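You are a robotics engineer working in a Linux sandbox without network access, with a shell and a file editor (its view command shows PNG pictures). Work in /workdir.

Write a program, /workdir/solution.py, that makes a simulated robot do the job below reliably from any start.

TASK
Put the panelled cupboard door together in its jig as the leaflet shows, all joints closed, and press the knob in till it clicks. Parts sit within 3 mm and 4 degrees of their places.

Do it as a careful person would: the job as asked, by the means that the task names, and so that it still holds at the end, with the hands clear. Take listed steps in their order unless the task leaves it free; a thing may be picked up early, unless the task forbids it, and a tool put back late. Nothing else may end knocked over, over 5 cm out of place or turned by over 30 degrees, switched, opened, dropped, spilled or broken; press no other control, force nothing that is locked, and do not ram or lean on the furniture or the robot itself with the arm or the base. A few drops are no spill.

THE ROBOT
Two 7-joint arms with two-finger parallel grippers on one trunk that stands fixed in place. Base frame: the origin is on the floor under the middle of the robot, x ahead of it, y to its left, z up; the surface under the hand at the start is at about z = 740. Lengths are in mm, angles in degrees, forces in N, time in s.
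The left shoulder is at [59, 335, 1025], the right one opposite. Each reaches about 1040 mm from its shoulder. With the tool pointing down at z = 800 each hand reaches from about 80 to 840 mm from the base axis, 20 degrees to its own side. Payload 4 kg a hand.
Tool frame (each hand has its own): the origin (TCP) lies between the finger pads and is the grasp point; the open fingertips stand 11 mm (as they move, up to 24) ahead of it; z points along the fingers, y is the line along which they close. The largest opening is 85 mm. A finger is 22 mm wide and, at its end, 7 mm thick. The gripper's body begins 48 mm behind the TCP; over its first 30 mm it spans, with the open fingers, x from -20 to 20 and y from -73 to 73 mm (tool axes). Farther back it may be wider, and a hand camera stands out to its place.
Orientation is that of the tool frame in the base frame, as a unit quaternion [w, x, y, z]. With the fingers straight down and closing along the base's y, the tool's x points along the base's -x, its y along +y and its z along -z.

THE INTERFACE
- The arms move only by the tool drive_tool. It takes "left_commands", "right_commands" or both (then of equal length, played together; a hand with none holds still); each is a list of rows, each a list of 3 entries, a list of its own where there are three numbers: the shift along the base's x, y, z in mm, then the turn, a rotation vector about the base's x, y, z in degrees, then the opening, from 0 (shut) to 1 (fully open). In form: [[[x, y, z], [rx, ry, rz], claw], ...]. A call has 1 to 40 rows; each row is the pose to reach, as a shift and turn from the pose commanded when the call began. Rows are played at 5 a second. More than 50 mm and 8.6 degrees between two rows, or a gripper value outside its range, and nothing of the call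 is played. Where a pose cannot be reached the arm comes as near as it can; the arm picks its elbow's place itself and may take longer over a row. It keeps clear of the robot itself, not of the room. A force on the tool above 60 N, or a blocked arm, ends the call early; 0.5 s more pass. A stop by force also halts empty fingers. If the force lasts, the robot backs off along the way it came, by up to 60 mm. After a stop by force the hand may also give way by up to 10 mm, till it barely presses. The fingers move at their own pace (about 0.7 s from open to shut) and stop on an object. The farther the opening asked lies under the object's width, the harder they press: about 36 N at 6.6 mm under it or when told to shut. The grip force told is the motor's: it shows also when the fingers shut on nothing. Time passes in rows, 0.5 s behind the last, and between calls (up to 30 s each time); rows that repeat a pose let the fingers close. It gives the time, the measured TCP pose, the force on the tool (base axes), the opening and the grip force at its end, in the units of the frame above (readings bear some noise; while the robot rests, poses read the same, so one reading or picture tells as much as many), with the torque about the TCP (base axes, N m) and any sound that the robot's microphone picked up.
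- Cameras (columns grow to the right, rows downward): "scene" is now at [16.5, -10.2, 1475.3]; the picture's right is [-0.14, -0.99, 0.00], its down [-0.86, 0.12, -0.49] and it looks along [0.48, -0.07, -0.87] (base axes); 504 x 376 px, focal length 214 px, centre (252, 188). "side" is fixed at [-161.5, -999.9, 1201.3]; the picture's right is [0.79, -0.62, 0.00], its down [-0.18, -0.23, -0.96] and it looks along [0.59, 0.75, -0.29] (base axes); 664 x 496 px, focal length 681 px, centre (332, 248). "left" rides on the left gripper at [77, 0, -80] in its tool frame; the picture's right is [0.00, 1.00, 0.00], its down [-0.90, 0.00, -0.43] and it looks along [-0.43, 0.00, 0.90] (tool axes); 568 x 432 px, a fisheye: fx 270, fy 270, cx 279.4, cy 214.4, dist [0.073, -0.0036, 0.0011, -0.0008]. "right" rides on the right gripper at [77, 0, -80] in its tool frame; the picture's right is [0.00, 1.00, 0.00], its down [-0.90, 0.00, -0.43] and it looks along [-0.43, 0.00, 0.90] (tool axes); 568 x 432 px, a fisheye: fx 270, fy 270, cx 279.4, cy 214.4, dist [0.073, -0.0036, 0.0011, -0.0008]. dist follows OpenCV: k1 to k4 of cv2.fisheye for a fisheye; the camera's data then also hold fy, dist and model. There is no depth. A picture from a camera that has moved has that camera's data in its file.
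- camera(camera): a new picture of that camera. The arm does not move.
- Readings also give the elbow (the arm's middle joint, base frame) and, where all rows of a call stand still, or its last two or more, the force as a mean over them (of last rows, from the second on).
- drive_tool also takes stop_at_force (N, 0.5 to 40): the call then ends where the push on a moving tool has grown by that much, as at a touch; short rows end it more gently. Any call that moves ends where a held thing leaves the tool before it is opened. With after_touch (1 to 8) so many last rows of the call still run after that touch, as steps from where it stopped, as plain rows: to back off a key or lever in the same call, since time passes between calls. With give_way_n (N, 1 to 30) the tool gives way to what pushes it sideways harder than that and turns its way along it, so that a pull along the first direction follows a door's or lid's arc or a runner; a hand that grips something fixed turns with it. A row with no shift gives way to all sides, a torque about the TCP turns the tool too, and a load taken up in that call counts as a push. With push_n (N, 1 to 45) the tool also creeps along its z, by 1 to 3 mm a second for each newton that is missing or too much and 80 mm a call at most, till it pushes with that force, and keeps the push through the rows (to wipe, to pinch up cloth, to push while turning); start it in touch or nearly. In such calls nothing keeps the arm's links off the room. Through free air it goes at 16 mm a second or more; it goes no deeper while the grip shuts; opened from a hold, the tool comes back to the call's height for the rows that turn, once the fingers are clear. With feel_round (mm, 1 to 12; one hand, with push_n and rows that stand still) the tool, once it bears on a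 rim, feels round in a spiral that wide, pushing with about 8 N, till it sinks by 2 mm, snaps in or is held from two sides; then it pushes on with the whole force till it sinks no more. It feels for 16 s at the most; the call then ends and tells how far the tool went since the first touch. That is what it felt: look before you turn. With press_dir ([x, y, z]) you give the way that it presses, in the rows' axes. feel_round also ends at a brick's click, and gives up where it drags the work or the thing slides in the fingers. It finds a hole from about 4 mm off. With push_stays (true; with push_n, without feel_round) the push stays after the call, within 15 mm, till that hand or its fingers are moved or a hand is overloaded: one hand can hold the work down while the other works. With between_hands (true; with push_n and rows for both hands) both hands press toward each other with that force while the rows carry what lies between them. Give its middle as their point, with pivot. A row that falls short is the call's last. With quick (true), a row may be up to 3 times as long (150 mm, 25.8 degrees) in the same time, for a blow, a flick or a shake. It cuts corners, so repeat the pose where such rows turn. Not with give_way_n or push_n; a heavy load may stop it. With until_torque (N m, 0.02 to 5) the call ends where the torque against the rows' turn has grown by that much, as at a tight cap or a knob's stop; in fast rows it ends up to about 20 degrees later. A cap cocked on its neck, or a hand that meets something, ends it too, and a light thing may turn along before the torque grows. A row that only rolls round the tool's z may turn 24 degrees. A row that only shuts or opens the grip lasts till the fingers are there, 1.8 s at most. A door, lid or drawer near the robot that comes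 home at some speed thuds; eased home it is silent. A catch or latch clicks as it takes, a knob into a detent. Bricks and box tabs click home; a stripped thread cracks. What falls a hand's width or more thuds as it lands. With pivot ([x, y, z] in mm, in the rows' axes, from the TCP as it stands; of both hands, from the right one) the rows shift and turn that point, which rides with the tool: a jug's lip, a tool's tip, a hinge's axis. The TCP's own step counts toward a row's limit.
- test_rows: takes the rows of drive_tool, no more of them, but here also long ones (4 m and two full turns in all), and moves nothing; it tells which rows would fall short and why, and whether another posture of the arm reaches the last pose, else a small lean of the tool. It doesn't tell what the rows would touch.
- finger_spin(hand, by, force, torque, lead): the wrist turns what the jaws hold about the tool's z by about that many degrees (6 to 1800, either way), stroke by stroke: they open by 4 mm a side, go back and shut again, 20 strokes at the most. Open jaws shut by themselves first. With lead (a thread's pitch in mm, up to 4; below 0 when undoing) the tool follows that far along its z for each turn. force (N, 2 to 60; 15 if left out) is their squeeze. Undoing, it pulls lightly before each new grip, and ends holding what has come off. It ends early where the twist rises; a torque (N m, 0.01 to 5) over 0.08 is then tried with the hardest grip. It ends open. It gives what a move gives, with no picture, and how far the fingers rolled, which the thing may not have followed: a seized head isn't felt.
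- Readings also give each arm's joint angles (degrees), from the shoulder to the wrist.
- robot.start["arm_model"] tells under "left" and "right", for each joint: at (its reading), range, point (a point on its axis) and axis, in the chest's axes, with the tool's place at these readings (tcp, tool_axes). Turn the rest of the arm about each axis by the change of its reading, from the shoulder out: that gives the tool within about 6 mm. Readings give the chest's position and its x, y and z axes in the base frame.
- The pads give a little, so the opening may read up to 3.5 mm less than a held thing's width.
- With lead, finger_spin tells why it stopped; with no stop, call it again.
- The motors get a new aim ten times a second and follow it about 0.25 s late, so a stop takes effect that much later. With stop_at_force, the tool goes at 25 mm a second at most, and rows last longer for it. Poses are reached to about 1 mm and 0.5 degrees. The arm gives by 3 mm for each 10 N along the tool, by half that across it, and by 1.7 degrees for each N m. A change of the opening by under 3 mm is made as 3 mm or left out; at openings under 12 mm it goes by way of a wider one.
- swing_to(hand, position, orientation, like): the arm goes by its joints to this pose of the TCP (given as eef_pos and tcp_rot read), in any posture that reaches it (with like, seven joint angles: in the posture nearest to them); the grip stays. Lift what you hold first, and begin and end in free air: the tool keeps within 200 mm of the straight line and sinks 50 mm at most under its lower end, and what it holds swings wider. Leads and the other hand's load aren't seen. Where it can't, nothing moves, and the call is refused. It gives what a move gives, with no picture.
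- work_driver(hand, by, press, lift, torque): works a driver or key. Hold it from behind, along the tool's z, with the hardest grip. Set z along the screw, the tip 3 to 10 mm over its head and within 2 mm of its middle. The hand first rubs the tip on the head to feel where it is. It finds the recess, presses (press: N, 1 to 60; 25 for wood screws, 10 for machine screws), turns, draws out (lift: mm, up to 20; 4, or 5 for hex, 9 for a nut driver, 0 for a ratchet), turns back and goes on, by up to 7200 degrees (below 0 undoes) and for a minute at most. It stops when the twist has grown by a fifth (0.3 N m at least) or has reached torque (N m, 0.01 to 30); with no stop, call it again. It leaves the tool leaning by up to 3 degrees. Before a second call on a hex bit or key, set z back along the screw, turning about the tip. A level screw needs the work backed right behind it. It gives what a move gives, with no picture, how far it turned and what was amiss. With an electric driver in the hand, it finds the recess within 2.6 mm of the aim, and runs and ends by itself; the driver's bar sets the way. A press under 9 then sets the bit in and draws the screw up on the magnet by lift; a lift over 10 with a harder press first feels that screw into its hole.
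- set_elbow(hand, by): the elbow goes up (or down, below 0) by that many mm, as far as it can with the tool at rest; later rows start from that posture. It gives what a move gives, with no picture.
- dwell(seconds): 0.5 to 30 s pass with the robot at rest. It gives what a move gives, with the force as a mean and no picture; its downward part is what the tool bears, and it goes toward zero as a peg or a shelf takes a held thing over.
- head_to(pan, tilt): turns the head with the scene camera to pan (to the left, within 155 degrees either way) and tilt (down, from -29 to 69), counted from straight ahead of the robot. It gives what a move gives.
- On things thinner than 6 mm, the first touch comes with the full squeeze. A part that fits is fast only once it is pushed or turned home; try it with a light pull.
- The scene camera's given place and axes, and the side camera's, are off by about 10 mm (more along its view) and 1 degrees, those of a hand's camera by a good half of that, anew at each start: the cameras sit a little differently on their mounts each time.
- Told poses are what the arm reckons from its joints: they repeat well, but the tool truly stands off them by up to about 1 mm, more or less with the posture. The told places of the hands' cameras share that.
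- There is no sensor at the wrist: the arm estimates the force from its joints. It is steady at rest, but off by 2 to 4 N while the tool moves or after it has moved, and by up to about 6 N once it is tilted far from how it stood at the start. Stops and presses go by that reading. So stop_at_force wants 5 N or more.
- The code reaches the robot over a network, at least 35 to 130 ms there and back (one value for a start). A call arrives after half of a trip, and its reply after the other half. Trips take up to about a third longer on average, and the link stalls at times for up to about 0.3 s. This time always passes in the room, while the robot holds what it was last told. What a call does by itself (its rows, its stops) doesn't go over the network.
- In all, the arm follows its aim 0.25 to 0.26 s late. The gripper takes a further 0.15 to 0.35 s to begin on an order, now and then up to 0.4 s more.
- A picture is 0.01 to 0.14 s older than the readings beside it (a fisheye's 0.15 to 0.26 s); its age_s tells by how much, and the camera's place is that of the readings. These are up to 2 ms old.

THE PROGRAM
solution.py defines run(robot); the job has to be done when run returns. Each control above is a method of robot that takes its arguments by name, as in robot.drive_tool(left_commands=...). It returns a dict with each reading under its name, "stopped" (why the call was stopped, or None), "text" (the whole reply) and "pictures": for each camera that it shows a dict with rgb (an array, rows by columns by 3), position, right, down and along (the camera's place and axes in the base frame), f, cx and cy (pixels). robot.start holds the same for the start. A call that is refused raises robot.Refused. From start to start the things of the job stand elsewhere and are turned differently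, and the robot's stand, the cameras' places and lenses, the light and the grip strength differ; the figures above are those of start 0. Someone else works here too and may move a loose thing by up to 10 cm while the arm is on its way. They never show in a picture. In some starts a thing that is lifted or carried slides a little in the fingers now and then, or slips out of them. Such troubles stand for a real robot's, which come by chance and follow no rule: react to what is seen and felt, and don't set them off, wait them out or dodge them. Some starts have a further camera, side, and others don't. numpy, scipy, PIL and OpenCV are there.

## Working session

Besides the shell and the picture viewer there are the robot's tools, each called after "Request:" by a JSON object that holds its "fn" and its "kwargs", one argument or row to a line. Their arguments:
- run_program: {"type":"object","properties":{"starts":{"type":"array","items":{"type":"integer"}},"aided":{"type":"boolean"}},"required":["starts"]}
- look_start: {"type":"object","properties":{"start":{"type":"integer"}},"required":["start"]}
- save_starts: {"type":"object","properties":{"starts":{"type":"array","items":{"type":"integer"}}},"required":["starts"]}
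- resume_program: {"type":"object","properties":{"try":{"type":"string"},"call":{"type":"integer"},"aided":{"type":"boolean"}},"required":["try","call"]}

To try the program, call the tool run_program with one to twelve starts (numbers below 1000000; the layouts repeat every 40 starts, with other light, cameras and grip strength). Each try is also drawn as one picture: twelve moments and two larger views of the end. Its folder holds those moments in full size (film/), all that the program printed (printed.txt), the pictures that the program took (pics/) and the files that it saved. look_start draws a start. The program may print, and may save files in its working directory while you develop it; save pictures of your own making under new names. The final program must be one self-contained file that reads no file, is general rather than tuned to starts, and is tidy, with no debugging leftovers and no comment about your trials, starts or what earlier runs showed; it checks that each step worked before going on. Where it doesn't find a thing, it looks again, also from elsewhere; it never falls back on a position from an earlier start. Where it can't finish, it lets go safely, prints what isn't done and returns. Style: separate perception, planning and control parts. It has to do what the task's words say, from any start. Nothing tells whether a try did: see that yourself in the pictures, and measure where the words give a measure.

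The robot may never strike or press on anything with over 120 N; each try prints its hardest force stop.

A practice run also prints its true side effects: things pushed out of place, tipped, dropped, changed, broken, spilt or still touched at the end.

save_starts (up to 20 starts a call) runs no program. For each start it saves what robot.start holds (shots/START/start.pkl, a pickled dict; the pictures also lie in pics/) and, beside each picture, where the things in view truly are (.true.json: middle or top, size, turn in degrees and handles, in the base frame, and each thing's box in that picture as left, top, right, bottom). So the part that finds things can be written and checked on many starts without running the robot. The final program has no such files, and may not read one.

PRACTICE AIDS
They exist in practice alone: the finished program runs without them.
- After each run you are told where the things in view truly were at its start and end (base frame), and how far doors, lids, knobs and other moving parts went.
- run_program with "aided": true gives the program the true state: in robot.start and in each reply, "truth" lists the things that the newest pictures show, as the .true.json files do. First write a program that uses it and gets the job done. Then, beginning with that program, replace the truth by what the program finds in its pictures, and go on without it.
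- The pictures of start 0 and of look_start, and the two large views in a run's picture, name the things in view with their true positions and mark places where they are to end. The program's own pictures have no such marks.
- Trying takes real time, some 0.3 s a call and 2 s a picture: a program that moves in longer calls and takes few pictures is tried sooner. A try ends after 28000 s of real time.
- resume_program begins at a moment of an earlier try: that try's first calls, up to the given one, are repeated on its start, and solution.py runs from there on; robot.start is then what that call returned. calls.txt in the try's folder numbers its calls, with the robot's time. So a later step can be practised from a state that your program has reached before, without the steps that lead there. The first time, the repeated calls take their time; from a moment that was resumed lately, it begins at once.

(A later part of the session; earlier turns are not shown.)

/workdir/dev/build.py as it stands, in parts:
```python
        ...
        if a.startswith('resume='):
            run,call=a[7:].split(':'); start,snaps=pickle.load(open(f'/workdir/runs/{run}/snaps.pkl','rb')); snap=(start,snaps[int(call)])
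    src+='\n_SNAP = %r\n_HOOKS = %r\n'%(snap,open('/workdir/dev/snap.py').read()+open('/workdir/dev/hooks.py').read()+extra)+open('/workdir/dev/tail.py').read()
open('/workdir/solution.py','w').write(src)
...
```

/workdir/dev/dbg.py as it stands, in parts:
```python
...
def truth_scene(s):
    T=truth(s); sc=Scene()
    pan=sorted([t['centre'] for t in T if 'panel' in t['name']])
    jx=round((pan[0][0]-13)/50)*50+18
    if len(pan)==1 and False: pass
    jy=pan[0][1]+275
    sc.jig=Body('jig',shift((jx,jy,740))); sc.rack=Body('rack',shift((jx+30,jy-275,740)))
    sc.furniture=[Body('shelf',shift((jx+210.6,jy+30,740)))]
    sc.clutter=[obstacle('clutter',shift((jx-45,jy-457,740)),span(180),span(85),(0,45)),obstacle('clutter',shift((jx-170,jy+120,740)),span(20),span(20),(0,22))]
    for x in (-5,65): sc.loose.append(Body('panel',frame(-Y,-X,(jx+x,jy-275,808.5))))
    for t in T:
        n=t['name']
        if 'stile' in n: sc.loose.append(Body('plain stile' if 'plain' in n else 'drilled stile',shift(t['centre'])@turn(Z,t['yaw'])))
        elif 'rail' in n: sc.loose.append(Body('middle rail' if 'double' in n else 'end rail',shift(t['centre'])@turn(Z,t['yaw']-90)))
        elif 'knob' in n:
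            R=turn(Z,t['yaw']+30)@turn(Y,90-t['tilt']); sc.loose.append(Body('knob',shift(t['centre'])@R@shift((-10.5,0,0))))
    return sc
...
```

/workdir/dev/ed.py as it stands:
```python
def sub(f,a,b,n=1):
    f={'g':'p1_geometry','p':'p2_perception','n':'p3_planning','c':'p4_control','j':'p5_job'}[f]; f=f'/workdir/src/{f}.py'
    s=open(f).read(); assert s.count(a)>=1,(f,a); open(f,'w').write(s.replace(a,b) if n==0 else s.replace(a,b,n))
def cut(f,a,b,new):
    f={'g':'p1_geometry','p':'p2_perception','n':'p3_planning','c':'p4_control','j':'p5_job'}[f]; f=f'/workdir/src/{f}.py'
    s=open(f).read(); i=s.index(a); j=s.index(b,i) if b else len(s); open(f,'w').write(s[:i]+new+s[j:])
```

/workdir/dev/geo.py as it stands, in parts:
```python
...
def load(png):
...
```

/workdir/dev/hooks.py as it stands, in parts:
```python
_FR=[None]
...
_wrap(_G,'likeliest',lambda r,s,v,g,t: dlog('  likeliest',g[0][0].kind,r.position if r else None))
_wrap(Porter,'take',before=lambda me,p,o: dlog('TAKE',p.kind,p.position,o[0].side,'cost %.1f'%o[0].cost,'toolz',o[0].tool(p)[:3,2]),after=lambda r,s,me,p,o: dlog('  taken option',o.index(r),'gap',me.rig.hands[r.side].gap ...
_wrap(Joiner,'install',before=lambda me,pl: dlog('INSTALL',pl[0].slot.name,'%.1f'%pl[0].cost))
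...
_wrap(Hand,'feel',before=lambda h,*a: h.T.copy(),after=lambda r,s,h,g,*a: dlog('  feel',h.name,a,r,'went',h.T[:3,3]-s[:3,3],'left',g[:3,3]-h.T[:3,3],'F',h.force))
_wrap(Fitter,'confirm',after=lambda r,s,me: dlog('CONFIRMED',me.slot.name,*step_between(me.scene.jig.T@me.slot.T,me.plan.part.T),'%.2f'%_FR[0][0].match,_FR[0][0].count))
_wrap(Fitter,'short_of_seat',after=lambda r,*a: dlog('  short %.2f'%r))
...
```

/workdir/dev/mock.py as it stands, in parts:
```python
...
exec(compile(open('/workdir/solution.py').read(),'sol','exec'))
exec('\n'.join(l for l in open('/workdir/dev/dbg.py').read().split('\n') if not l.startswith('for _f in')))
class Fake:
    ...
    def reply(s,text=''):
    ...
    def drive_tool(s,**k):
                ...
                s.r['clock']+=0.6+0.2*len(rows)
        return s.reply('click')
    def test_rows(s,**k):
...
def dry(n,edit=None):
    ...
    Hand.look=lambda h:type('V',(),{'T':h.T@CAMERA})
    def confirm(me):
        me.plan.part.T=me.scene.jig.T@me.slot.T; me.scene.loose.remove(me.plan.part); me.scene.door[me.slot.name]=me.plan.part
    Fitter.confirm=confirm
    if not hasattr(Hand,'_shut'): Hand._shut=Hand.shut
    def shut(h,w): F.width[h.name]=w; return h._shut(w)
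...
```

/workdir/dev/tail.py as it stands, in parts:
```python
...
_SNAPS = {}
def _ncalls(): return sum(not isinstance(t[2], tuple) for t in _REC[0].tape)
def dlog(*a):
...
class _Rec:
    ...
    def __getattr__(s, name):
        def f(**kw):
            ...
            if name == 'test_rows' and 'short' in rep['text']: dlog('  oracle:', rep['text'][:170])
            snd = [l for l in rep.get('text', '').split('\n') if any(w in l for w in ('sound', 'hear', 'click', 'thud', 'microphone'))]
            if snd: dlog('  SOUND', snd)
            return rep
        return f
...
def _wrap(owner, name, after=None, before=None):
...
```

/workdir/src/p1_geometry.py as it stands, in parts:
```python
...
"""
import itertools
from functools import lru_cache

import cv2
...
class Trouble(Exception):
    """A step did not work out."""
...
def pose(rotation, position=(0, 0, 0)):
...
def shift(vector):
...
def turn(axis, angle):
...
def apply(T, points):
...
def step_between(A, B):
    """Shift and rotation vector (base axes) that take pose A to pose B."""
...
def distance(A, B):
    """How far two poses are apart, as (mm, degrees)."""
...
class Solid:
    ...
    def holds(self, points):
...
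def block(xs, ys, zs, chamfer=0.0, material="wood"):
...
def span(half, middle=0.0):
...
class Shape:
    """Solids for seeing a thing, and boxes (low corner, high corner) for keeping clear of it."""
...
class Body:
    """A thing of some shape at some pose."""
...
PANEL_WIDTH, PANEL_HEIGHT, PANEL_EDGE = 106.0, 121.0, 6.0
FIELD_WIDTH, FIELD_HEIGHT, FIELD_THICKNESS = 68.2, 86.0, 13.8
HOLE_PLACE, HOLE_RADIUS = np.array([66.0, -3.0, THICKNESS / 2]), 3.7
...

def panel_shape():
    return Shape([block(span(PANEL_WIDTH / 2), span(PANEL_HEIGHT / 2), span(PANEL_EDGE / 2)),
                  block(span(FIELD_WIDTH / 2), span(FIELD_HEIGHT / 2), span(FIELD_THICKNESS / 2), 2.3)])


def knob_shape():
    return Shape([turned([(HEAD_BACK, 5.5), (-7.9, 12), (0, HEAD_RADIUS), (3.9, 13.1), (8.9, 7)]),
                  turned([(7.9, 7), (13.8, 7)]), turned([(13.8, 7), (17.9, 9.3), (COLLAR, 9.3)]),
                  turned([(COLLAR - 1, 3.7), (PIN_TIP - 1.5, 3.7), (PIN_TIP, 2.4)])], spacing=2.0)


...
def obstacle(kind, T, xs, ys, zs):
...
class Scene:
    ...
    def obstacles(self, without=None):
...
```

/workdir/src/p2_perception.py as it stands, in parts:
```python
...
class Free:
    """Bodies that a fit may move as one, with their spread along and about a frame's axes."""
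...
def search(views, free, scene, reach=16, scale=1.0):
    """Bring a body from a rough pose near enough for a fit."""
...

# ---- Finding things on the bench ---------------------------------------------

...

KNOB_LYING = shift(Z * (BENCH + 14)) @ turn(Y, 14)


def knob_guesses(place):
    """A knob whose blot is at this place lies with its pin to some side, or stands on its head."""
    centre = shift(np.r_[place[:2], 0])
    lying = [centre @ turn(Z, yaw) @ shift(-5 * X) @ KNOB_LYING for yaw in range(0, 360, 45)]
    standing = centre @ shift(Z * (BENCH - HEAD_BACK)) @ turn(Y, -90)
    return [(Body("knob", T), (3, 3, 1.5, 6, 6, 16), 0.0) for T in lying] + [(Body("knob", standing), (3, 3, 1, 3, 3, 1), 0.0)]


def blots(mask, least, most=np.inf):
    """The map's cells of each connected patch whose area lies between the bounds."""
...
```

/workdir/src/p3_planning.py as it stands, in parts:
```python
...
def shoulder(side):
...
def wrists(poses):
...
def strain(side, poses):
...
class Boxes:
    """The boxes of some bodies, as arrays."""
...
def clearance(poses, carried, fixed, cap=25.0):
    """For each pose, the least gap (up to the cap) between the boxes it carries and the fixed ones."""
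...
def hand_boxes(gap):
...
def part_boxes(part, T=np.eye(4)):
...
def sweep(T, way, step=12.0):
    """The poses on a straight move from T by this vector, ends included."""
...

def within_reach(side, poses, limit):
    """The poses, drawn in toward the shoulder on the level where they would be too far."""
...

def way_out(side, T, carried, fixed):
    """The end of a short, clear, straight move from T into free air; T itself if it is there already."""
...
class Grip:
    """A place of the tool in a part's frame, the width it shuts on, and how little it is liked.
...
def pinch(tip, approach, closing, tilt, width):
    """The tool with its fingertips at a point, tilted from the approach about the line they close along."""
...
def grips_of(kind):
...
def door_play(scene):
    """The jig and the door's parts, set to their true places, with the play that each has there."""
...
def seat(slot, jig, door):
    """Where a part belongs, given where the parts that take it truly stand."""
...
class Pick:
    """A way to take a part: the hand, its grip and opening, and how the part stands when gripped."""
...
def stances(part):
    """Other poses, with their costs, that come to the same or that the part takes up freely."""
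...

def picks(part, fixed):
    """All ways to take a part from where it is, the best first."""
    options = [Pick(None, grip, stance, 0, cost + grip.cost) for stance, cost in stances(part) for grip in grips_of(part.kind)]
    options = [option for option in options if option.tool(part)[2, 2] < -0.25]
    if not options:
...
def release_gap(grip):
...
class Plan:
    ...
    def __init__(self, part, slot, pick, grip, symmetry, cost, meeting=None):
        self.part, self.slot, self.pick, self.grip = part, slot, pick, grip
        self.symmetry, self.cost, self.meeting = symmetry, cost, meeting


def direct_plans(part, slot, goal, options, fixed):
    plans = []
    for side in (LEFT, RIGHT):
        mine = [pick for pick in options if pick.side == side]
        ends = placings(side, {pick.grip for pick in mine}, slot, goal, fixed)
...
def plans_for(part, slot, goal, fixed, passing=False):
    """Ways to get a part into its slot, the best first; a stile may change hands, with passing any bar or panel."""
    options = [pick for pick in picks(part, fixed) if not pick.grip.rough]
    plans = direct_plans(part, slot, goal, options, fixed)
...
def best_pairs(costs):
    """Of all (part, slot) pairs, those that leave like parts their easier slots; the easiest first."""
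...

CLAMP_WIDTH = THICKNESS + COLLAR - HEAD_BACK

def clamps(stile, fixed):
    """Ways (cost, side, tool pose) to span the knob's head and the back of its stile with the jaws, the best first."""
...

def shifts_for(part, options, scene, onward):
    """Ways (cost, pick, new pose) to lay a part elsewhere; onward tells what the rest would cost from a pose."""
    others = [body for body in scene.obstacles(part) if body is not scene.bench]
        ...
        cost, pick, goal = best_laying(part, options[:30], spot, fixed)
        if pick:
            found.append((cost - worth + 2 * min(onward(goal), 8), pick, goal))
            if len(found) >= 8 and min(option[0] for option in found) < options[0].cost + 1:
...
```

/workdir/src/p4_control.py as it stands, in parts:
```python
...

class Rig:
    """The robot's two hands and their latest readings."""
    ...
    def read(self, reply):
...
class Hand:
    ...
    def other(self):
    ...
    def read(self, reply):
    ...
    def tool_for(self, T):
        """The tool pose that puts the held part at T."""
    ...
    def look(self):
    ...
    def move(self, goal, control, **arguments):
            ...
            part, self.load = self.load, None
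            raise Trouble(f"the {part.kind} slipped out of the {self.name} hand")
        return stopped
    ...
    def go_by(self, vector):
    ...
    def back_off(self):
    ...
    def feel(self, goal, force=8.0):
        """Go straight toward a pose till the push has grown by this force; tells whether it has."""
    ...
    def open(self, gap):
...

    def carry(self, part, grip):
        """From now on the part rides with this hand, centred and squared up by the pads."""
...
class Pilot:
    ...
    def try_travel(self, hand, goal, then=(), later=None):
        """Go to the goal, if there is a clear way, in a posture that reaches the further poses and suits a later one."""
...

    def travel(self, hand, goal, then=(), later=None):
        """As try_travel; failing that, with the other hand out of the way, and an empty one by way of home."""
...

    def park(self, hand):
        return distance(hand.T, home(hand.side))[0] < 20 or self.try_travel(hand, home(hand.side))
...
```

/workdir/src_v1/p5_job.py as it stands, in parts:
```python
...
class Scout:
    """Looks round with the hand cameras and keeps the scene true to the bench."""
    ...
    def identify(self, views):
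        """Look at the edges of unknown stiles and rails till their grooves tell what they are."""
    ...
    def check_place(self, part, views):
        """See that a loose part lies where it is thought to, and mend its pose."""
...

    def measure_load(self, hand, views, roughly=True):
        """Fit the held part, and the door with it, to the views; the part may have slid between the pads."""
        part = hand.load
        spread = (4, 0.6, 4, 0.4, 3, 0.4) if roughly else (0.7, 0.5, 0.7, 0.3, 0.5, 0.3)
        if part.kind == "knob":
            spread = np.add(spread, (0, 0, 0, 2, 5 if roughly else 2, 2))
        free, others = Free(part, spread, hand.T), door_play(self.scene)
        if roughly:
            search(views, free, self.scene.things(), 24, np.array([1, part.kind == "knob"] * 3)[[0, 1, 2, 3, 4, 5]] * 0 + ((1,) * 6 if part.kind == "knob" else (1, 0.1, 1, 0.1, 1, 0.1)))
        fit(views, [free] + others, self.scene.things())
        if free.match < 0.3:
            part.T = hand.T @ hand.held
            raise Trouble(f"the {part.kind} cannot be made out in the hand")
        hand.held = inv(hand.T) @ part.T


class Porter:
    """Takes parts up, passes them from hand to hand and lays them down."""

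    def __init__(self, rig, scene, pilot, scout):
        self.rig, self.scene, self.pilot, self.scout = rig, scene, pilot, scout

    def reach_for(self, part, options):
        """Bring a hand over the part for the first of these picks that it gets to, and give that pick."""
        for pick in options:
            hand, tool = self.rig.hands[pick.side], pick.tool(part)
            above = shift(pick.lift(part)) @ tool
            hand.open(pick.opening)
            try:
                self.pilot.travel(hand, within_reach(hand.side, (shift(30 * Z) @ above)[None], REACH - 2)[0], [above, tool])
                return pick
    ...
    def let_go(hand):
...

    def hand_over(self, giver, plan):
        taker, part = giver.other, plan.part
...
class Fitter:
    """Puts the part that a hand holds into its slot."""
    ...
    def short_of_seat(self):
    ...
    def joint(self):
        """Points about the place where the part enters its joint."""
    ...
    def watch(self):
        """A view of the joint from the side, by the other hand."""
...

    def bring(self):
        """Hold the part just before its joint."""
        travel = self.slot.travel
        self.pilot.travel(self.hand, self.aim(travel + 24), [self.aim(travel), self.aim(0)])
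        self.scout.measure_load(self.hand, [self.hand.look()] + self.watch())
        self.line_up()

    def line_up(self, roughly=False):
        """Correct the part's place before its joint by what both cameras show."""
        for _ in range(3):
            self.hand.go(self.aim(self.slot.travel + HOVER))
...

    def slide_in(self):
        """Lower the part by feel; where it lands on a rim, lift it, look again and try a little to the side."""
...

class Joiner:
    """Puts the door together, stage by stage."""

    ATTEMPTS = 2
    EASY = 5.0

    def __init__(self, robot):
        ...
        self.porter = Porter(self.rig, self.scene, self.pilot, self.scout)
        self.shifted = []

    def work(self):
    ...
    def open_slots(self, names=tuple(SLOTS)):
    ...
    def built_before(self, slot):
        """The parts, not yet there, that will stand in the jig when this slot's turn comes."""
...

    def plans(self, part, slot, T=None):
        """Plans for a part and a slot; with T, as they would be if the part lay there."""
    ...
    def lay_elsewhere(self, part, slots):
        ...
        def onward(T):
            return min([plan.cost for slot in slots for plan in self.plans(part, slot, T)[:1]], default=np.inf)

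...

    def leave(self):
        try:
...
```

View /tmp/o.png

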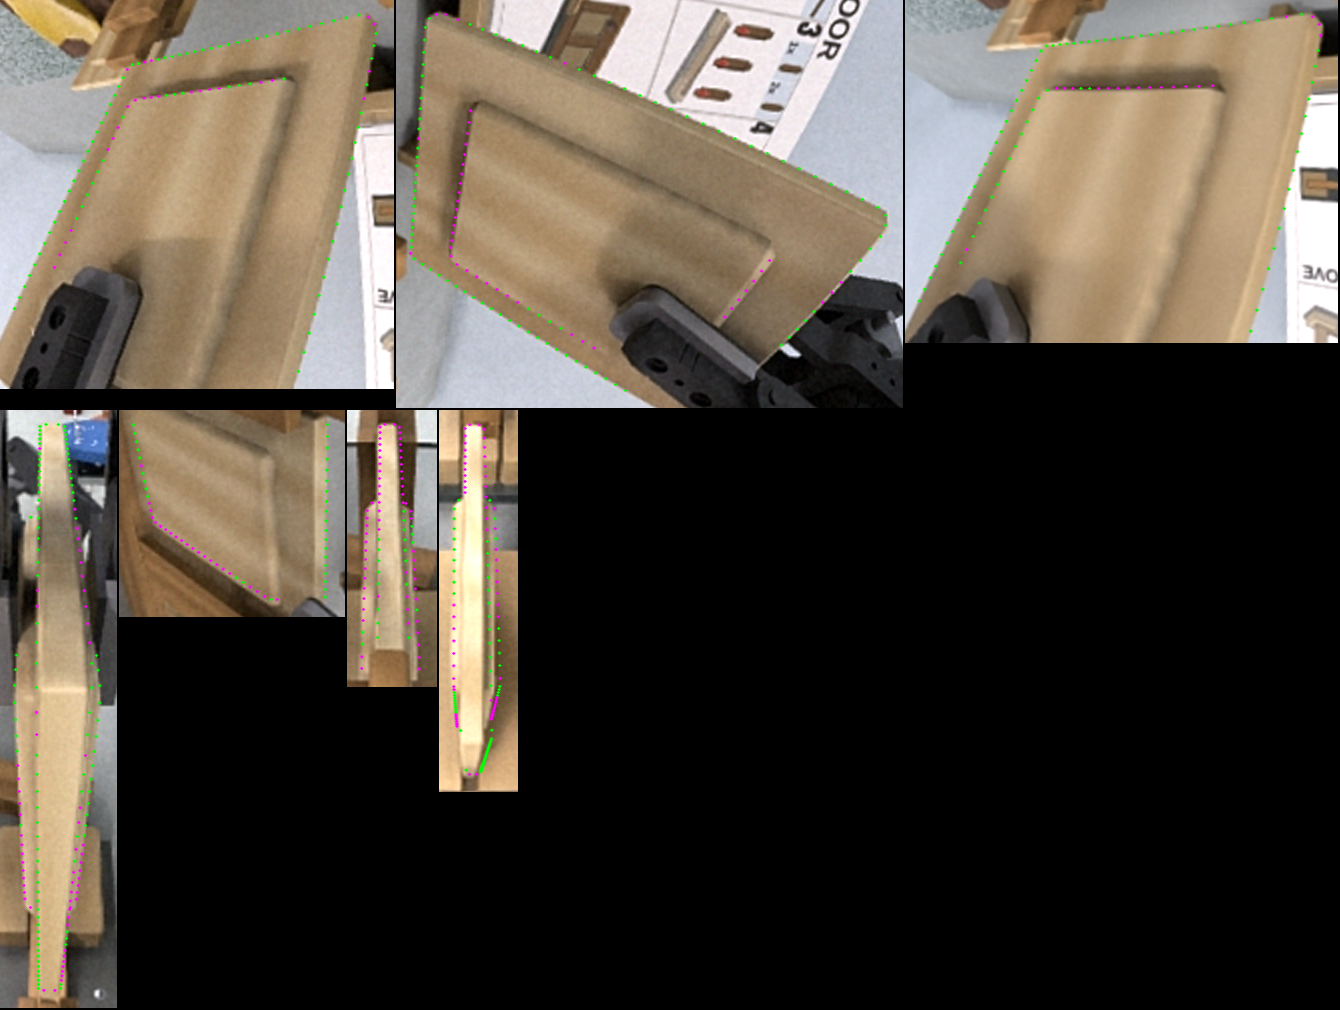

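```bash
cd /workdir && python - <<'E'
import sys; sys.path.insert(0,'dev')
from ed import *
cut('g','def panel_shape','def knob_shape','''def panel_shape():
    """A panel's edges are rounded: only its outline is sharp, and that looks a little small."""
    tongue, field = np.array([[PANEL_WIDTH, PANEL_HEIGHT, PANEL_EDGE], [FIELD_WIDTH, FIELD_HEIGHT, FIELD_THICKNESS]]) / 2
    shape = Shape([block(*map(span, tongue - (1.2, 1.1, 0))), block(*map(span, field), 2.6)], [(-tongue, tongue), (-field, field)])
    shape.creases[:] = False
    return shape


''')
sub('g',"= 68.2, 86.0, 13.8","= 69.0, 86.0, 14.0")
sub('p','''# ---- Finding things on the bench''','''def refit(views, free, others, scene, scale=1.0):
    """Fit a body from where it is thought to be, then after a wide search, which has to prove clearly better."""
    fit(views, [free] + others, scene)
    match, value = free.match, free.value
    if match < 0.9:
        search(views, free, scene, 24, scale)
        fit(views, [free] + others, scene)
        if free.match < match + 0.07:
            free.set(value)
            fit(views, [free] + others, scene, windows=(1.5, 1.0))


# ---- Finding things on the bench''')
cut('p','KNOB_LYING = ','def blots','''KNOB_LYING = shift(Z * (BENCH + 14)) @ turn(Y, 14)


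def knob_guesses(place):
    """A knob whose blot is at this place has its pin to some side, on the bench or on a ledge, or stands on its head."""
    centre = shift(np.r_[place[:2], 0])
    guesses = [(Body("knob", centre @ turn(Z, yaw) @ shift(-5 * X) @ KNOB_LYING @ turn(Y, -rise)), (3, 3, 1.5, 7, 7, 16), rise / 600)
               for yaw in range(0, 360, 45) for rise in (0, 28)]
    return guesses + [(Body("knob", centre @ shift(Z * (BENCH - HEAD_BACK)) @ turn(Y, -90)), (3, 3, 1, 3, 3, 1), 0.0)]


''')
sub('n','''CLAMP_WIDTH = ''','''def engaged(part, slot, jig):
    """Whether a part stands in its slot, home or not."""
    for symmetry in SYMMETRIES[slot.kind]:
        move, spin = step_between(jig.T @ slot.T @ symmetry, part.T)
        short = -move @ slot.way
        if -4 < short < slot.travel - 2 and np.linalg.norm(move + short * slot.way) < 4 and np.linalg.norm(spin) < 12:
            return True
    return False


def press_points(slot, jig):
    """Places on top of a seated part at which it is pressed home."""
    skin = apply(jig.T @ slot.T, SHAPES[slot.kind].skin)
    top = np.r_[skin.mean(0)[:2], skin[:, 2].max()]
    return [top + place * jig.T[:3, 1] for place in ((-70, 70, -70) if slot.kind.endswith("stile") else (0,))]


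def pokes(point, jig, rise, fixed):
    """Ways (cost, side, tool pose) to put the shut fingertips on a point from this high above, the best first."""
    found = []
    for side, tilt, flip in itertools.product((LEFT, RIGHT), range(-45, 46, 15), (HALF_TURNS[0], HALF_TURNS[3])):
        tool = pinch(point, -Z, jig.T[:3, 0], tilt, 0) @ flip
        tool = tool @ shift(11 * X * np.sign(tool[2, 0]) * bool(tilt))
        coming = sweep(tool, Z * rise, 25)
        cost = strain(side, coming).max() + (tilt / 30) ** 2
        if np.isfinite(cost) and clearance(coming, hand_boxes(0), fixed).min() > 2:
            found.append((cost, side, tool))
    return sorted(found, key=lambda way: way[0])


CLAMP_WIDTH = ''')
sub('n','''def picks(part, fixed):
    """All ways to take a part from where it is, the best first."""
    options = [Pick(None, grip, stance, 0, cost + grip.cost) for stance, cost in stances(part) for grip in grips_of(part.kind)]
''','''def picks(part, fixed, rough=True):
    """All ways to take a part from where it is, the best first."""
    grips = [grip for grip in grips_of(part.kind) if rough or not grip.rough]
    options = [Pick(None, grip, stance, 0, cost + grip.cost) for stance, cost in stances(part) for grip in grips]
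''')
sub('n',"options = [pick for pick in picks(part, fixed) if not pick.grip.rough]","options = picks(part, fixed, rough=False)")
sub('n','''        self.symmetry, self.cost, self.meeting = symmetry, cost, meeting
''','''        self.symmetry, self.cost, self.meeting = symmetry, cost, meeting

    def delivery(self, jig):
        """The tool pose to which the first hand brings the part."""
        before_slot = shift(-self.slot.way * self.slot.travel) @ jig.T @ self.slot.T @ self.symmetry
        return (before_slot if self.meeting is None else self.meeting) @ self.pick.grip.T
''')
sub('c','''class Rig:''','''class Slip(Trouble):
    """A part has left the fingers."""


class Rig:''')
sub('c','''raise Trouble(f"the {part.kind} slipped''','''raise Slip(f"the {part.kind} slipped''')
sub('c','''    def park(self, hand):''','''    def approach(self, ways, gap, start_of):
        """Bring a free hand to the start of the first of these (cost, side, tool pose) ways that it gets to."""
        for _, side, tool in ways[:4]:
            hand = self.rig.hands[side]
            hand.open(gap)
            if self.reach(hand, start_of(tool), [tool]):
                return hand, tool
        raise Trouble("no hand gets to the door")

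    def park(self, hand):''')
cut('c','    def travel(','    def approach','''    def reach(self, hand, goal, then=(), later=None):
        """As try_travel; failing that, with the other hand out of the way, and an empty one by way of home."""
        if self.try_travel(hand, goal, then, later):
            return True
        if hand.other.free and self.park(hand.other) and self.try_travel(hand, goal, then, later):
            return True
        return not hand.load and self.park(hand) and self.try_travel(hand, goal, then, later)

    def travel(self, hand, goal, then=()):
        if not self.reach(hand, goal, then):
            raise Trouble(f"the {hand.name} hand finds no way to {goal[:3, 3].round()}")

''')
cut('j','    def measure_load','class Porter','''    def measure_load(self, hand, views, roughly=True):
        """Fit the held part, and the door with it, to the views; the part may have slid between the pads."""
        part, things = hand.load, self.scene.things()
        spread = np.array((4, 0.6, 4, 0.4, 3, 0.4) if roughly else (0.7, 0.5, 0.7, 0.3, 0.5, 0.3))
        sliding = np.array((1, 0.1, 1, 0.1, 1, 0.1))
        if part.kind == "knob":
            spread, sliding = spread + (0, 0, 0, 2, 5 if roughly else 2, 2), 1.0
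        free, others = Free(part, spread, hand.T), door_play(self.scene)
        if roughly:
            refit(views, free, others, things, sliding)
        else:
            fit(views, [free] + others, things)
        if free.match < 0.35:
            part.T = hand.T @ hand.held
            raise Trouble(f"the {part.kind} cannot be made out in the hand")
        hand.held = inv(hand.T) @ part.T

    def looks_home(self, views, part, slot):
        """Whether the views show the part at its seat."""
        others = door_play(self.scene)
        part.T = goal = self.scene.jig.T @ slot.T
        spread = np.array((0.6, 0.6, 0.6, 0.3, 0.4, 0.4))
        free = Free(part, spread + 3 * np.r_[np.abs(slot.way), 0, 0, 0])
        refit(views, free, others, self.scene.things())
        shortfall = np.abs((apply(part.T, part.shape.skin) - apply(goal, part.shape.skin)) @ slot.way).max()
        part.T = goal
        return free.match > (0.6 if part.kind.endswith(("stile", "rail")) else 0.42) and shortfall < 1.8


''')
cut('j','    def reach_for','    def hand_over','''    def reach_for(self, part, ways):
        """Bring a hand over the part for the first of these (pick, tool pose to carry it to) that it gets to."""
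        for pick, later in ways:
            hand, tool = self.rig.hands[pick.side], pick.tool(part)
            above = shift(pick.lift(part)) @ tool
            hand.open(pick.opening)
            if self.pilot.reach(hand, within_reach(hand.side, shift(30 * Z) @ above), [above, tool], later):
                return pick
        raise Trouble(f"no hand gets to the {part.kind}")

    def take(self, part, ways):
        """Grip a part in one of these ways and lift it; gives the pick."""
        pick = self.reach_for(part, ways)
        hand = self.rig.hands[pick.side]
        self.scout.check_place(part, [hand.look()])
        tool, lift = pick.tool(part), pick.lift(part)
        hand.go(shift(lift) @ tool)
        if hand.feel(tool, 10) and distance(hand.T, tool)[0] > 3:
            hand.go(shift(lift) @ tool)
            raise Trouble(f"the fingers met something at the {part.kind}")
        if not hand.shut(pick.grip.width):
            hand.open(pick.opening)
            hand.go(shift(lift) @ tool)
            raise Trouble(f"the fingers did not shut on the {part.kind}")
        part.T = part.T @ pick.stance
        hand.carry(part, pick.grip)
        hand.go_by(lift)
        return pick

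    def lay_down(self, hand, goal):
        part, tool = hand.load, hand.tool_for(goal)
        self.pilot.travel(hand, shift(30 * Z) @ tool, [tool])
        for _ in range(2):
            if not hand.feel(shift(-Z) @ tool, 6) or distance(hand.T, tool)[0] < 6:
                break
        hand.let_go()
        part.T = goal
        self.scout.check_place(part, [hand.look()])

    def free_hands(self):
        """Lay down whatever the hands hold, and open them."""
        for hand in self.rig.hands.values():
            if hand.load:
                holding = [Pick(hand.side, Grip(inv(hand.held), hand.grip.width, 0), np.eye(4), 0, 0)]
                for _, _, goal in shifts_for(hand.load, holding, self.scene, lambda moved: 0.0)[:3]:
                    with suppress(Trouble):
                        self.lay_down(hand, goal)
                    if not hand.load:
                        break
            if hand.load:
                hand.feel(shift(Z * (BENCH - hand.T[2, 3])) @ hand.aim, 8)
                hand.let_go()
            if not hand.free:
                hand.open(hand.gap + 20)

''')
sub('g',"import itertools\n","import itertools\nfrom contextlib import suppress\n")
cut('n','def within_reach','def way_out','''def within_reach(side, T):
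    """The pose, drawn in toward the shoulder on the level if it is too far."""
    arm = wrists(T) - shoulder(side)
    allowed = np.sqrt(max((REACH - 2) ** 2 - arm[2] ** 2, 100 ** 2))
    return shift(-arm * (1, 1, 0) * max(1 - allowed / np.linalg.norm(arm[:2]), 0)) @ T


''')
sub('c','''    def carry(self''','''    def let_go(self):
        self.open(release_gap(self.grip))
        self.back_off()

    def carry(self''')
cut('j','    def bring(','    def line_up','''    def bring(self):
        """Hold the part just before its joint."""
        hand, travel = self.hand, self.slot.travel
        further = [self.aim(travel), self.aim(0)]
        if not self.pilot.reach(hand, within_reach(hand.side, self.aim(travel + 24)), further):
            self.pilot.travel(hand, self.aim(travel + HOVER + 6), further)
        self.scout.measure_load(hand, [hand.look()] + self.watch())
        self.line_up()

''')
cut('j','    def slide_in','class Joiner','''    def slide_in(self, nudge):
        """Lower the part by feel; tells whether it has gone home."""
        self.hand.feel(self.aim(-6, nudge), 8)
        if self.short_of_seat() < self.slot.travel - 8:
            self.hand.feel(self.aim(-9, nudge), 18)
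        return self.short_of_seat() < 2.0

    def set_in(self, nudge):
        """Put the knob's pin into its hole as far as the catch; tells whether it is seen to be in."""
        self.hand.feel(self.aim(1.5, nudge), 7)
        self.scout.measure_load(self.hand, [self.hand.look(), self.helper.look()])
        return self.short_of_seat() < 5.0

    def insert(self):
        """Put the part in; where it lands on a rim, draw it back, look again and try a little to the side."""
        hand, travel = self.hand, self.slot.travel
        for nudge in self.NUDGES:
            hand.go(self.aim(travel + 3, nudge))
            if self.set_in(nudge) if self.slot.kind == "knob" else self.slide_in(nudge):
                return
            hand.go(shift(self.slot.way * (self.short_of_seat() - travel - HOVER)) @ hand.aim)
            self.line_up(roughly=True)
        raise Trouble(f"the {self.slot.name} does not go in")

    def fit_part(self):
        """Bring the part, put it in and let go; one that slips over its slot may well have dropped in."""
        try:
            self.bring()
            self.insert()
        except Slip:
            if self.short_of_seat() > self.slot.travel + HOVER + 3 or distance(self.hand.T, self.aim(0))[0] > self.slot.travel + 12:
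                raise
        self.hand.let_go()


class Closer:
    """Closes the joints: sees that a part is home in its slot, and presses it there where it is not."""

    def __init__(self, rig, scene, pilot, scout):
        self.rig, self.scene, self.pilot, self.scout = rig, scene, pilot, scout

    def close(self, part, slot, views):
        """Count the part to the door once it is home."""
        if slot.kind == "knob":
            self.clamp(part, slot)
        elif not (views and self.scout.looks_home(views, part, slot)):
            self.push(part, slot)
        self.scene.loose.remove(part)
        self.scene.door[slot.name] = part

    def push(self, part, slot):
        """Press on the part with the fingertips, which also feel how high it stands."""
        scene, rise = self.scene, (slot.travel + 12) * Z
        part.T = scene.jig.T @ slot.T
        fixed, heights = Boxes(scene.obstacles(part)), []
        for point in press_points(slot, scene.jig):
            hand, tool = self.pilot.approach(pokes(point, scene.jig, rise[2], fixed), 1.0, lambda T: shift(rise) @ T)
            for force in (10, 20):
                hand.feel(shift(-9 * Z) @ tool, force)
            heights.append(hand.T[2, 3] - tool[2, 3])
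            hand.go(shift(rise) @ tool)
        if not -4 < min(heights[-2:]) <= max(heights[-2:]) < 2.5:
            raise Trouble(f"the {slot.name} does not sit in its place")

    def clamp(self, knob, slot):
        """Squeeze the knob home against the back of its stile, so that the door bears no load."""
        scene, stile = self.scene, self.scene.door["top stile"]
        knob.T, gap = seat(slot, scene.jig, scene.door), CLAMP_WIDTH + 18
        hand, tool = self.pilot.approach(clamps(stile, Boxes(scene.obstacles())), gap, lambda T: T @ shift(-Z * RETREAT))
        home = False
        if not hand.feel(tool, 10):
            for _ in range(3):
                clicks = self.rig.clicks
                spanned = hand.shut(CLAMP_WIDTH)
                home = spanned and (self.rig.clicks > clicks or hand.gap < CLAMP_WIDTH + 0.7)
                hand.open(gap)
                if home or not spanned:
                    break
        hand.go(tool @ shift(-Z * RETREAT))
        if not home:
            raise Trouble("the knob has not clicked home")


''')
sub('j',"        self.shifted = []\n","        self.closer = Closer(self.rig, self.scene, self.pilot, self.scout)\n        self.shifted = []\n")
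sub('j',"    ATTEMPTS = 2","    ATTEMPTS = 6")
cut('j','    def plans(self','    def leave','''    def plans(self, part, slot, passing=False):
        fixed = Boxes([body for body in self.scene.obstacles() if body is not part.original] + self.built_before(slot))
        return plans_for(part, slot, self.scene.jig.T @ slot.T, fixed, passing)

    def advance(self, stage):
        """Do the next thing that this stage needs: seat a part, or first lay one somewhere handier."""
        scene, slots = self.scene, self.open_slots(stage)
        pairs = [(part, slot) for slot in slots for part in scene.loose if part.kind == slot.kind]
        for part, slot in pairs:
            if engaged(part, slot, scene.jig):
                return self.closer.close(part, slot, [])
        if stage is STAGES[1] and self.fetch_from_behind():
            return
        plans = {pair: self.plans(*pair) for pair in pairs}
        costs = {pair: min([plan.cost for plan in plans[pair]] + [self.HARD]) for pair in pairs}
        chosen = best_pairs(costs)
        for part, slot in chosen:
            if costs[part, slot] < self.EASY + 2 * self.shifted.count(part):
                return self.install(plans[part, slot])
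            if part.kind != "panel" and self.lay_elsewhere(part, [slot], costs[part, slot] - 1.5):
                return
        for part, slot in chosen:
            options = self.plans(part, slot, passing=True)
            if options:
                return self.install(options)
        needed = [part for part in scene.loose if slots[0].kind.endswith(part.kind.split()[-1])]
        neighbours = [other for other in scene.loose for part in needed
                      if other not in needed and clearance(part.T, part_boxes(part), Boxes([other]))[0] < 22]
        if not any(self.lay_elsewhere(part, []) for part in needed + neighbours):
            raise Trouble(f"no {slots[0].kind} can be {'taken' if needed else 'found'}")

    def fetch_from_behind(self):
        """Move a part that the growing door would shut in; tells whether one was moved."""
        for part in self.scene.loose:
            slots = [slot for slot in self.open_slots() if slot.kind.endswith(part.kind)]
            if part.kind != "panel" and part not in self.shifted and slots:
                door = self.built_before(SLOTS["right panel"] if part.kind.endswith("rail") else slots[0])
                options = picks(part, Boxes(self.scene.obstacles(part) + door))
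                if (not options or options[0].cost > 3) and self.lay_elsewhere(part, slots):
                    return True
        return False

    def lay_elsewhere(self, part, slots, bound=np.inf):
        """Lay a part where one of the slots costs less than the bound; tells whether a way was found."""
        def onward(T):
            fitting = [slot for slot in slots if slot.kind == part.kind]
            return min([plan.cost for slot in fitting for plan in self.plans(part.at(T), slot)[:1]] + [self.HARD])

        options = picks(part, Boxes(self.scene.obstacles(part))) if self.shifted.count(part) < 3 else []
        ways = shifts_for(part, options, self.scene, onward, bound)[:4] if options else []
        if not ways:
            return False
        self.shifted.append(part)
        pick = self.porter.take(part, [(pick, goal @ pick.grip.T) for _, pick, goal in ways])
        self.porter.lay_down(self.rig.hands[pick.side], next(goal for _, p, goal in ways if p is pick))
        self.scout.identify([])
        return True

    def install(self, plans):
        plans = plans[:4]
        pick = self.porter.take(plans[0].part, [(plan.pick, plan.delivery(self.scene.jig)) for plan in plans])
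        plan = next(plan for plan in plans if plan.pick is pick)
        hand = self.rig.hands[pick.side]
        if plan.meeting is not None:
            hand = self.porter.hand_over(hand, plan)
        Fitter(hand, plan, self.scene, self.pilot, self.scout).fit_part()
        self.closer.close(plan.part, plan.slot, [hand.look(), hand.other.look()])

''')
sub('j',"    EASY = 5.0\n","    EASY, HARD = 5.0, 12.0\n")
sub('j','''    def plans(self, part, slot, passing=False):
        fixed = Boxes([body for body in self.scene.obstacles() if body is not part.original] + self.built_before(slot))
        return plans_for(part, slot, self.scene.jig.T @ slot.T, fixed, passing)
''','''    def plans(self, part, slot, T=None, passing=False):
        """Plans for a part and a slot; with T, as they would be if the part lay there."""
        fixed = Boxes(self.scene.obstacles(part) + self.built_before(slot))
        return plans_for(part if T is None else part.at(T), slot, self.scene.jig.T @ slot.T, fixed, passing)
''')
sub('j',"self.plans(part.at(T), slot)","self.plans(part, slot, T)")
sub('n','''def shifts_for(part, options, scene, onward):
    """Ways (cost, pick, new pose) to lay a part elsewhere; onward tells what the rest would cost from a pose."""''','''def shifts_for(part, options, scene, onward, bound=np.inf):
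    """Ways (cost, pick, new pose) to lay a part where the rest, as onward(pose) tells it, costs less than the bound."""''')
sub('n','''        if pick:
            found.append((cost - worth + 2 * min(onward(goal), 8), pick, goal))''','''        rest = onward(goal) if pick else np.inf
        if rest < bound:
            found.append((cost - worth + 2 * rest, pick, goal))''')
# dev hooks
s=open('dev/hooks.py').read().split('\n')
s=[l for l in s if not l.startswith(("_wrap(Fitter,'confirm'","_wrap(Porter,'take'"))]
s+=["_wrap(Porter,'take',before=lambda me,p,o: dlog('TAKE',p.kind,p.position,o[0][0].side,'cost %.1f'%o[0][0].cost,'toolz',o[0][0].tool(p)[:3,2],'w %.0f'%o[0][0].grip.width,'open %.0f'%o[0][0].opening,'rough'*o[0][0].grip.rough),after=lambda r,s,me,p,o: dlog('  taken option',[x[0] for x in o].index(r),'gap',me.rig.hands[r.side].gap,me.rig.hands[r.side].joints.round()))",
"_wrap(Scout,'looks_home',after=lambda r,s,me,v,p,sl: dlog('  looks_home',r,_FR[0][0].value,'%.2f'%_FR[0][0].match,_FR[0][0].count))",
"_wrap(Closer,'close',after=lambda r,s,me,p,sl,v: dlog('CLOSED',sl.name))",
"_wrap(Closer,'push',before=lambda me,p,sl: dlog('PUSH',sl.name))",
"_wrap(Hand,'shut',after=lambda r,s,h,w: dlog('  shut',h.name,'%.1f'%w,h.gap,h.force))"]
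open('dev/hooks.py','w').write('\n'.join(l for l in s if l)+'\n')
t=open('dev/tail.py').read()
t=t.replace("""            snd = [l for l in rep.get('text', '').split('\\n') if any(w in l for w in ('sound', 'hear', 'click', 'thud', 'microphone'))]
            if snd: dlog('  SOUND', snd)""","""            if rep.get('heard'): dlog('  SOUND', rep['heard'])""")
t=t.replace("def _ncalls(): return sum(","def _ncalls(): return (_SNAP[2] if _SNAP else 0) + sum(")
open('dev/tail.py','w').write(t)
b=open('dev/build.py').read().replace("snap=(start,snaps[int(call)])","snap=(start,snaps[int(call)],int(call))"); open('dev/build.py','w').write(b)
import pickle
st,sn=pickle.load(open('runs/016_start40/snaps.pkl','rb')); pickle.dump((st,{k+397:v for k,v in sn.items()}),open('runs/016_start40/snaps.pkl','wb')); print(list(sn))
m=open('dev/mock.py').read()
m=m.replace(m[m.index("    def confirm(me):"):m.index("    if not hasattr(Hand,'_shut')")],"""    def looks_home(me,v,p,sl): p.T=me.scene.jig.T@sl.T; return True
    Scout.looks_home=looks_home
""").replace("return s.reply('click')","return dict(s.reply(),heard='snap')")
open('dev/mock.py','w').write(m)
d=open('dev/dbg.py').read()
d=d.replace("obstacle('clutter',shift((jx-45,jy-457,740)),span(180),span(85),(0,45))","Body('clutter',shift((jx-45,jy-457,740)),Shape([block(span(182),span(87),(0,24)),block(span(169),span(74),(0,48))],has_edges=False))").replace("span(20),span(20),(0,22))]","span(22),span(22),(0,24))]")
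d=d.replace("""R=turn(Z,t['yaw']+30)@turn(Y,90-t['tilt']); sc.loose.append(Body('knob',shift(t['centre'])@R@shift((-10.5,0,0))))""","""for dy in (30,60,0,90,-30,120,-60,150,-90,180,210,240):
                R=turn(Z,t['yaw']+dy)@turn(Y,90-t['tilt']); k=Body('knob',shift(t['centre'])@R@shift((-10.5,0,0)))
                P=apply(k.T,np.concatenate([x.vertices for x in k.shape.solids]))
                if not any(x.holds(apply(inv(b.T),P)).sum()>3 for b in [sc.jig]+sc.clutter+sc.loose for x in b.shape.solids): break
            sc.loose.append(k)""")
open('dev/dbg.py','w').write(d)
E
python dev/build.py resume=016_start40:478; python - <<'E'
import pickle,glob
for f in sorted(glob.glob('/workdir/runs/01[12]*/tape.pkl')):
    s,t=pickle.load(open(f,'rb')); print(f[14:26],sorted({round(r[h+'_finger_force']) for n,k,r in t if isinstance(r,dict) and 'left_finger_force' in r for h in ('left','right') if 10<r[h+'_finger_gap']<40 and r[h+'_finger_force']>5}))
E
```

```text
[0, 57, 81]
2522 lines
011_start0/t [35, 36]
011_start2/t [27, 28]
011_start3/t [35, 36]
011_start5/t [40, 41]
012_start0/t [35, 36]
012_start12/ [31, 32]
012_start13/ [31, 32]
012_start40/ [24, 25, 26]
```

Request:
{"fn": "resume_program", "kwargs": {
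  "try": "016_start40",
  "call": 478
}}

```text
start 40: the program ran to its end; ended at 1035 s after 139 calls; force stops 0; side effects: none; picture: runs/018_start40/film.png
truly, at the start (base frame, mm): plain oak stile middle [618.0, 327.0, 750.0], turned -4.0 degrees; drilled oak stile middle [503.0, 204.0, 750.0], turned -16.0 degrees; oak end rail middle [449.0, -24.0, 750.0], turned -102.0 degrees; oak end rail middle [471.0, -351.0, 750.0], turned 112.0 degrees; oak double grooved rail middle [466.0, -152.0, 750.0], turned -149.0 degrees; raised ash panel middle [613.0, -315.0, 808.0], turned -90.0 degrees; raised ash panel middle [683.0, -315.0, 808.0], turned -90.0 degrees; turned walnut knob middle [373.0, -135.0, 751.0], turned -102.0 degrees; yellow duster middle [573.0, -497.0, 765.0], its own corners [[450.0, -554.0, 761.0], [402.0, -488.0, 761.0], [698.0, -437.0, 774.0], [745.0, -509.0, 761.0]], 37% lying open; polished walnut board middle [573.0, -497.0, 750.0], turned -90.0 degrees
truly, at the end (base frame, mm): plain oak stile middle [619.0, -40.0, 770.0], turned -90.0 degrees; drilled oak stile middle [619.0, -41.0, 916.0], turned 90.0 degrees; oak end rail middle [619.0, 91.0, 843.0], turned -90.0 degrees; oak end rail middle [619.0, -173.0, 843.0], turned 90.0 degrees; oak double grooved rail middle [618.0, -41.0, 843.0], turned -90.0 degrees; raised ash panel middle [619.0, -107.0, 842.0], turned -90.0 degrees; raised ash panel middle [618.0, 24.0, 842.0], turned 90.0 degrees; turned walnut knob middle [599.0, 25.0, 919.0], turned 90.0 degrees; yellow duster middle [573.0, -497.0, 765.0], its own corners [[450.0, -554.0, 761.0], [402.0, -488.0, 761.0], [698.0, -437.0, 774.0], [745.0, -509.0, 761.0]], 37% lying open; polished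 walnut board middle [573.0, -497.0, 750.0], turned -90.0 degrees
Looking again, since the knob has not clicked home.
The door is together and its knob is in.
```

```bash
cd /workdir && cut -c1-190 runs/018_start40/log.txt | grep -v "stock\|post" | head -60
```

```text
[  0]   snap 478
[  0] INSTALL knob 0.0
[  0] TAKE knob [477.79 -45.08 754.  ] -1 cost 0.0 toolz [ 0.01  0.51 -0.86] w 29 open 45 
[  7]   place [-0.01  0.5  -0.01] [ 0.08  0.13 -0.33] match 0.94 70
[  9]   feel right (10,) False went [ -0.3   0.1 -34.3] left [ 0.18 -0.08  0.16] F [-0.6  0.4  1.2]
[ 10]   shut right 28.8 28.3 [-0.4  0.5  1.6]
[ 11]   taken option 0 gap 28.3 [ -3.  45. -29. 109. -25.  21. -85.]
[ 11]   no way right [477. -52. 802.] [542.  23. 929.] [ 0.7   0.24 -0.67]
[ 25]   load 2 moved(tool) [-0.98  0.26  2.72] [-0.71 -0.51  0.74] match 0.82 68 err [0.28 0.43 0.2 ] cam [0.7, 0.4] rest [0.94, 0.88, 0.97, 0.93, 0.98, 0.2, 0.38, 0.9]
[ 29]   load 2 moved(tool) [-0.15  0.06 -0.17] [-0.6   0.07  0.18] match 0.69 67 err [0.29 0.41 0.2 ] cam [0.5, 0.4] rest [0.93, 0.9, 0.93, 0.91, 0.93, 0.23, 0.6, 0.93]
[ 31]   feel right (7,) False went [14.2 -0.2  0.3] left [-0.36  0.01  0.08] F [2.6 3.2 4.5]
[ 34]   load 2 moved(tool) [ 0.35  0.   -0.  ] [ 0.13 -0.48  0.33] match 0.62 56 err [0.46 0.49 0.22] cam [1.1, 0.7] rest [0.93, 0.85, 0.6, 0.65, 0.71, 0.59, 0.39, 0.46]
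[ 34]   short 1.69
[ 35]   SOUND thud
[ 40]   no way left [637.  90. 966.] [603.  27. 986.] [ 0.  0. -1.]
[ 49]   feel left (10,) False went [  0.6   0.6 -55.1] left [-0.09  0.06  0.49] F [-1.1  0.1  1.5]
[ 50]   shut left 50.2 19.9 [ 1.4 -0.3  1. ]
[ 52] TROUBLE the knob has not clicked home (last fit 0.62 56)
[ 52]   snap 530
[ 82]   no way left [ 400.  480. 1050.] [ 506. -112.  812.] [ 0.06 -0.52 -0.85]
[ 87]   likeliest knob [ 484.19 -161.06  753.86]
[ 87]   clutter [([573.0, -494.0], [85.0, 178.0, 24.0]), ([448.0, 81.0], [20.0, 21.0, 24.0]), ([869.0, -176.0], [45.0, 10.0, 24.0])]
[ 87]   snap 565
[ 87] INSTALL knob 0.0
[ 87] TAKE knob [ 484.19 -161.06  753.86] -1 cost 0.0 toolz [ 0.11 -0.5  -0.86] w 29 open 45 
[ 88]   no way right [ 400. -480. 1050.] [ 483. -153.  831.] [ 0.11 -0.5  -0.86]
[ 94]   place [ 0.31 -1.59 -0.02] [-0.28  0.06 -0.91] match 0.97 70
[ 96]   feel right (10,) False went [  0.2   0.  -33.8] left [0.05 0.06 0.07] F [ 2.5 -0.8  0.7]
[ 97]   shut right 28.8 28.8 [ 2.5 -0.8  1. ]
[ 98]   taken option 0 gap 28.8 [ 26.  51. -24.  92.  48.  70.  28.]
[111]   load 2 moved(tool) [-1.38  0.48  2.16] [-1.52  1.05  0.86] match 0.78 69 err [0.29 0.42 0.2 ] cam [0.7, 0.4] rest [0.93, 0.86, 0.95, 0.95, 0.95, 0.24, 0.48, 0.93]
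[115]   load 2 moved(tool) [ 0.1   0.05 -0.24] [ 0.02 -0.13  0.21] match 0.72 68 err [0.28 0.4  0.2 ] cam [0.6, 0.4] rest [0.91, 0.89, 0.96, 0.9, 0.95, 0.4, 0.42, 0.95]
[117]   feel right (7,) False went [13.6 -0.2 -0.3] left [-0.34 -0.23  0.09] F [0.6 1.9 2. ]
[120]   load 2 moved(tool) [-0.69  0.05 -0.15] [-0.02  0.97  0.46] match 0.54 50 err [0.48 0.48 0.25] cam [0.4, 0.6] rest [0.91, 0.83, 0.93, 0.94, 0.93, 0.48, 0.41, 0.95]
[120]   short 0.86
[126]   no way left [637.  89. 966.] [603.  27. 985.] [ 0. -0. -1.]
[135]   feel left (10,) False went [  0.3   0.2 -56.3] left [-0.08 -0.63  0.65] F [-0.7  1.7  1.6]
[136]   SOUND snap
[136]   shut left 50.2 50.4 [-0.6  1.2  3.7]
[138] CLOSED knob
[139] cpu 8 clock [1034.5] pics 28
```

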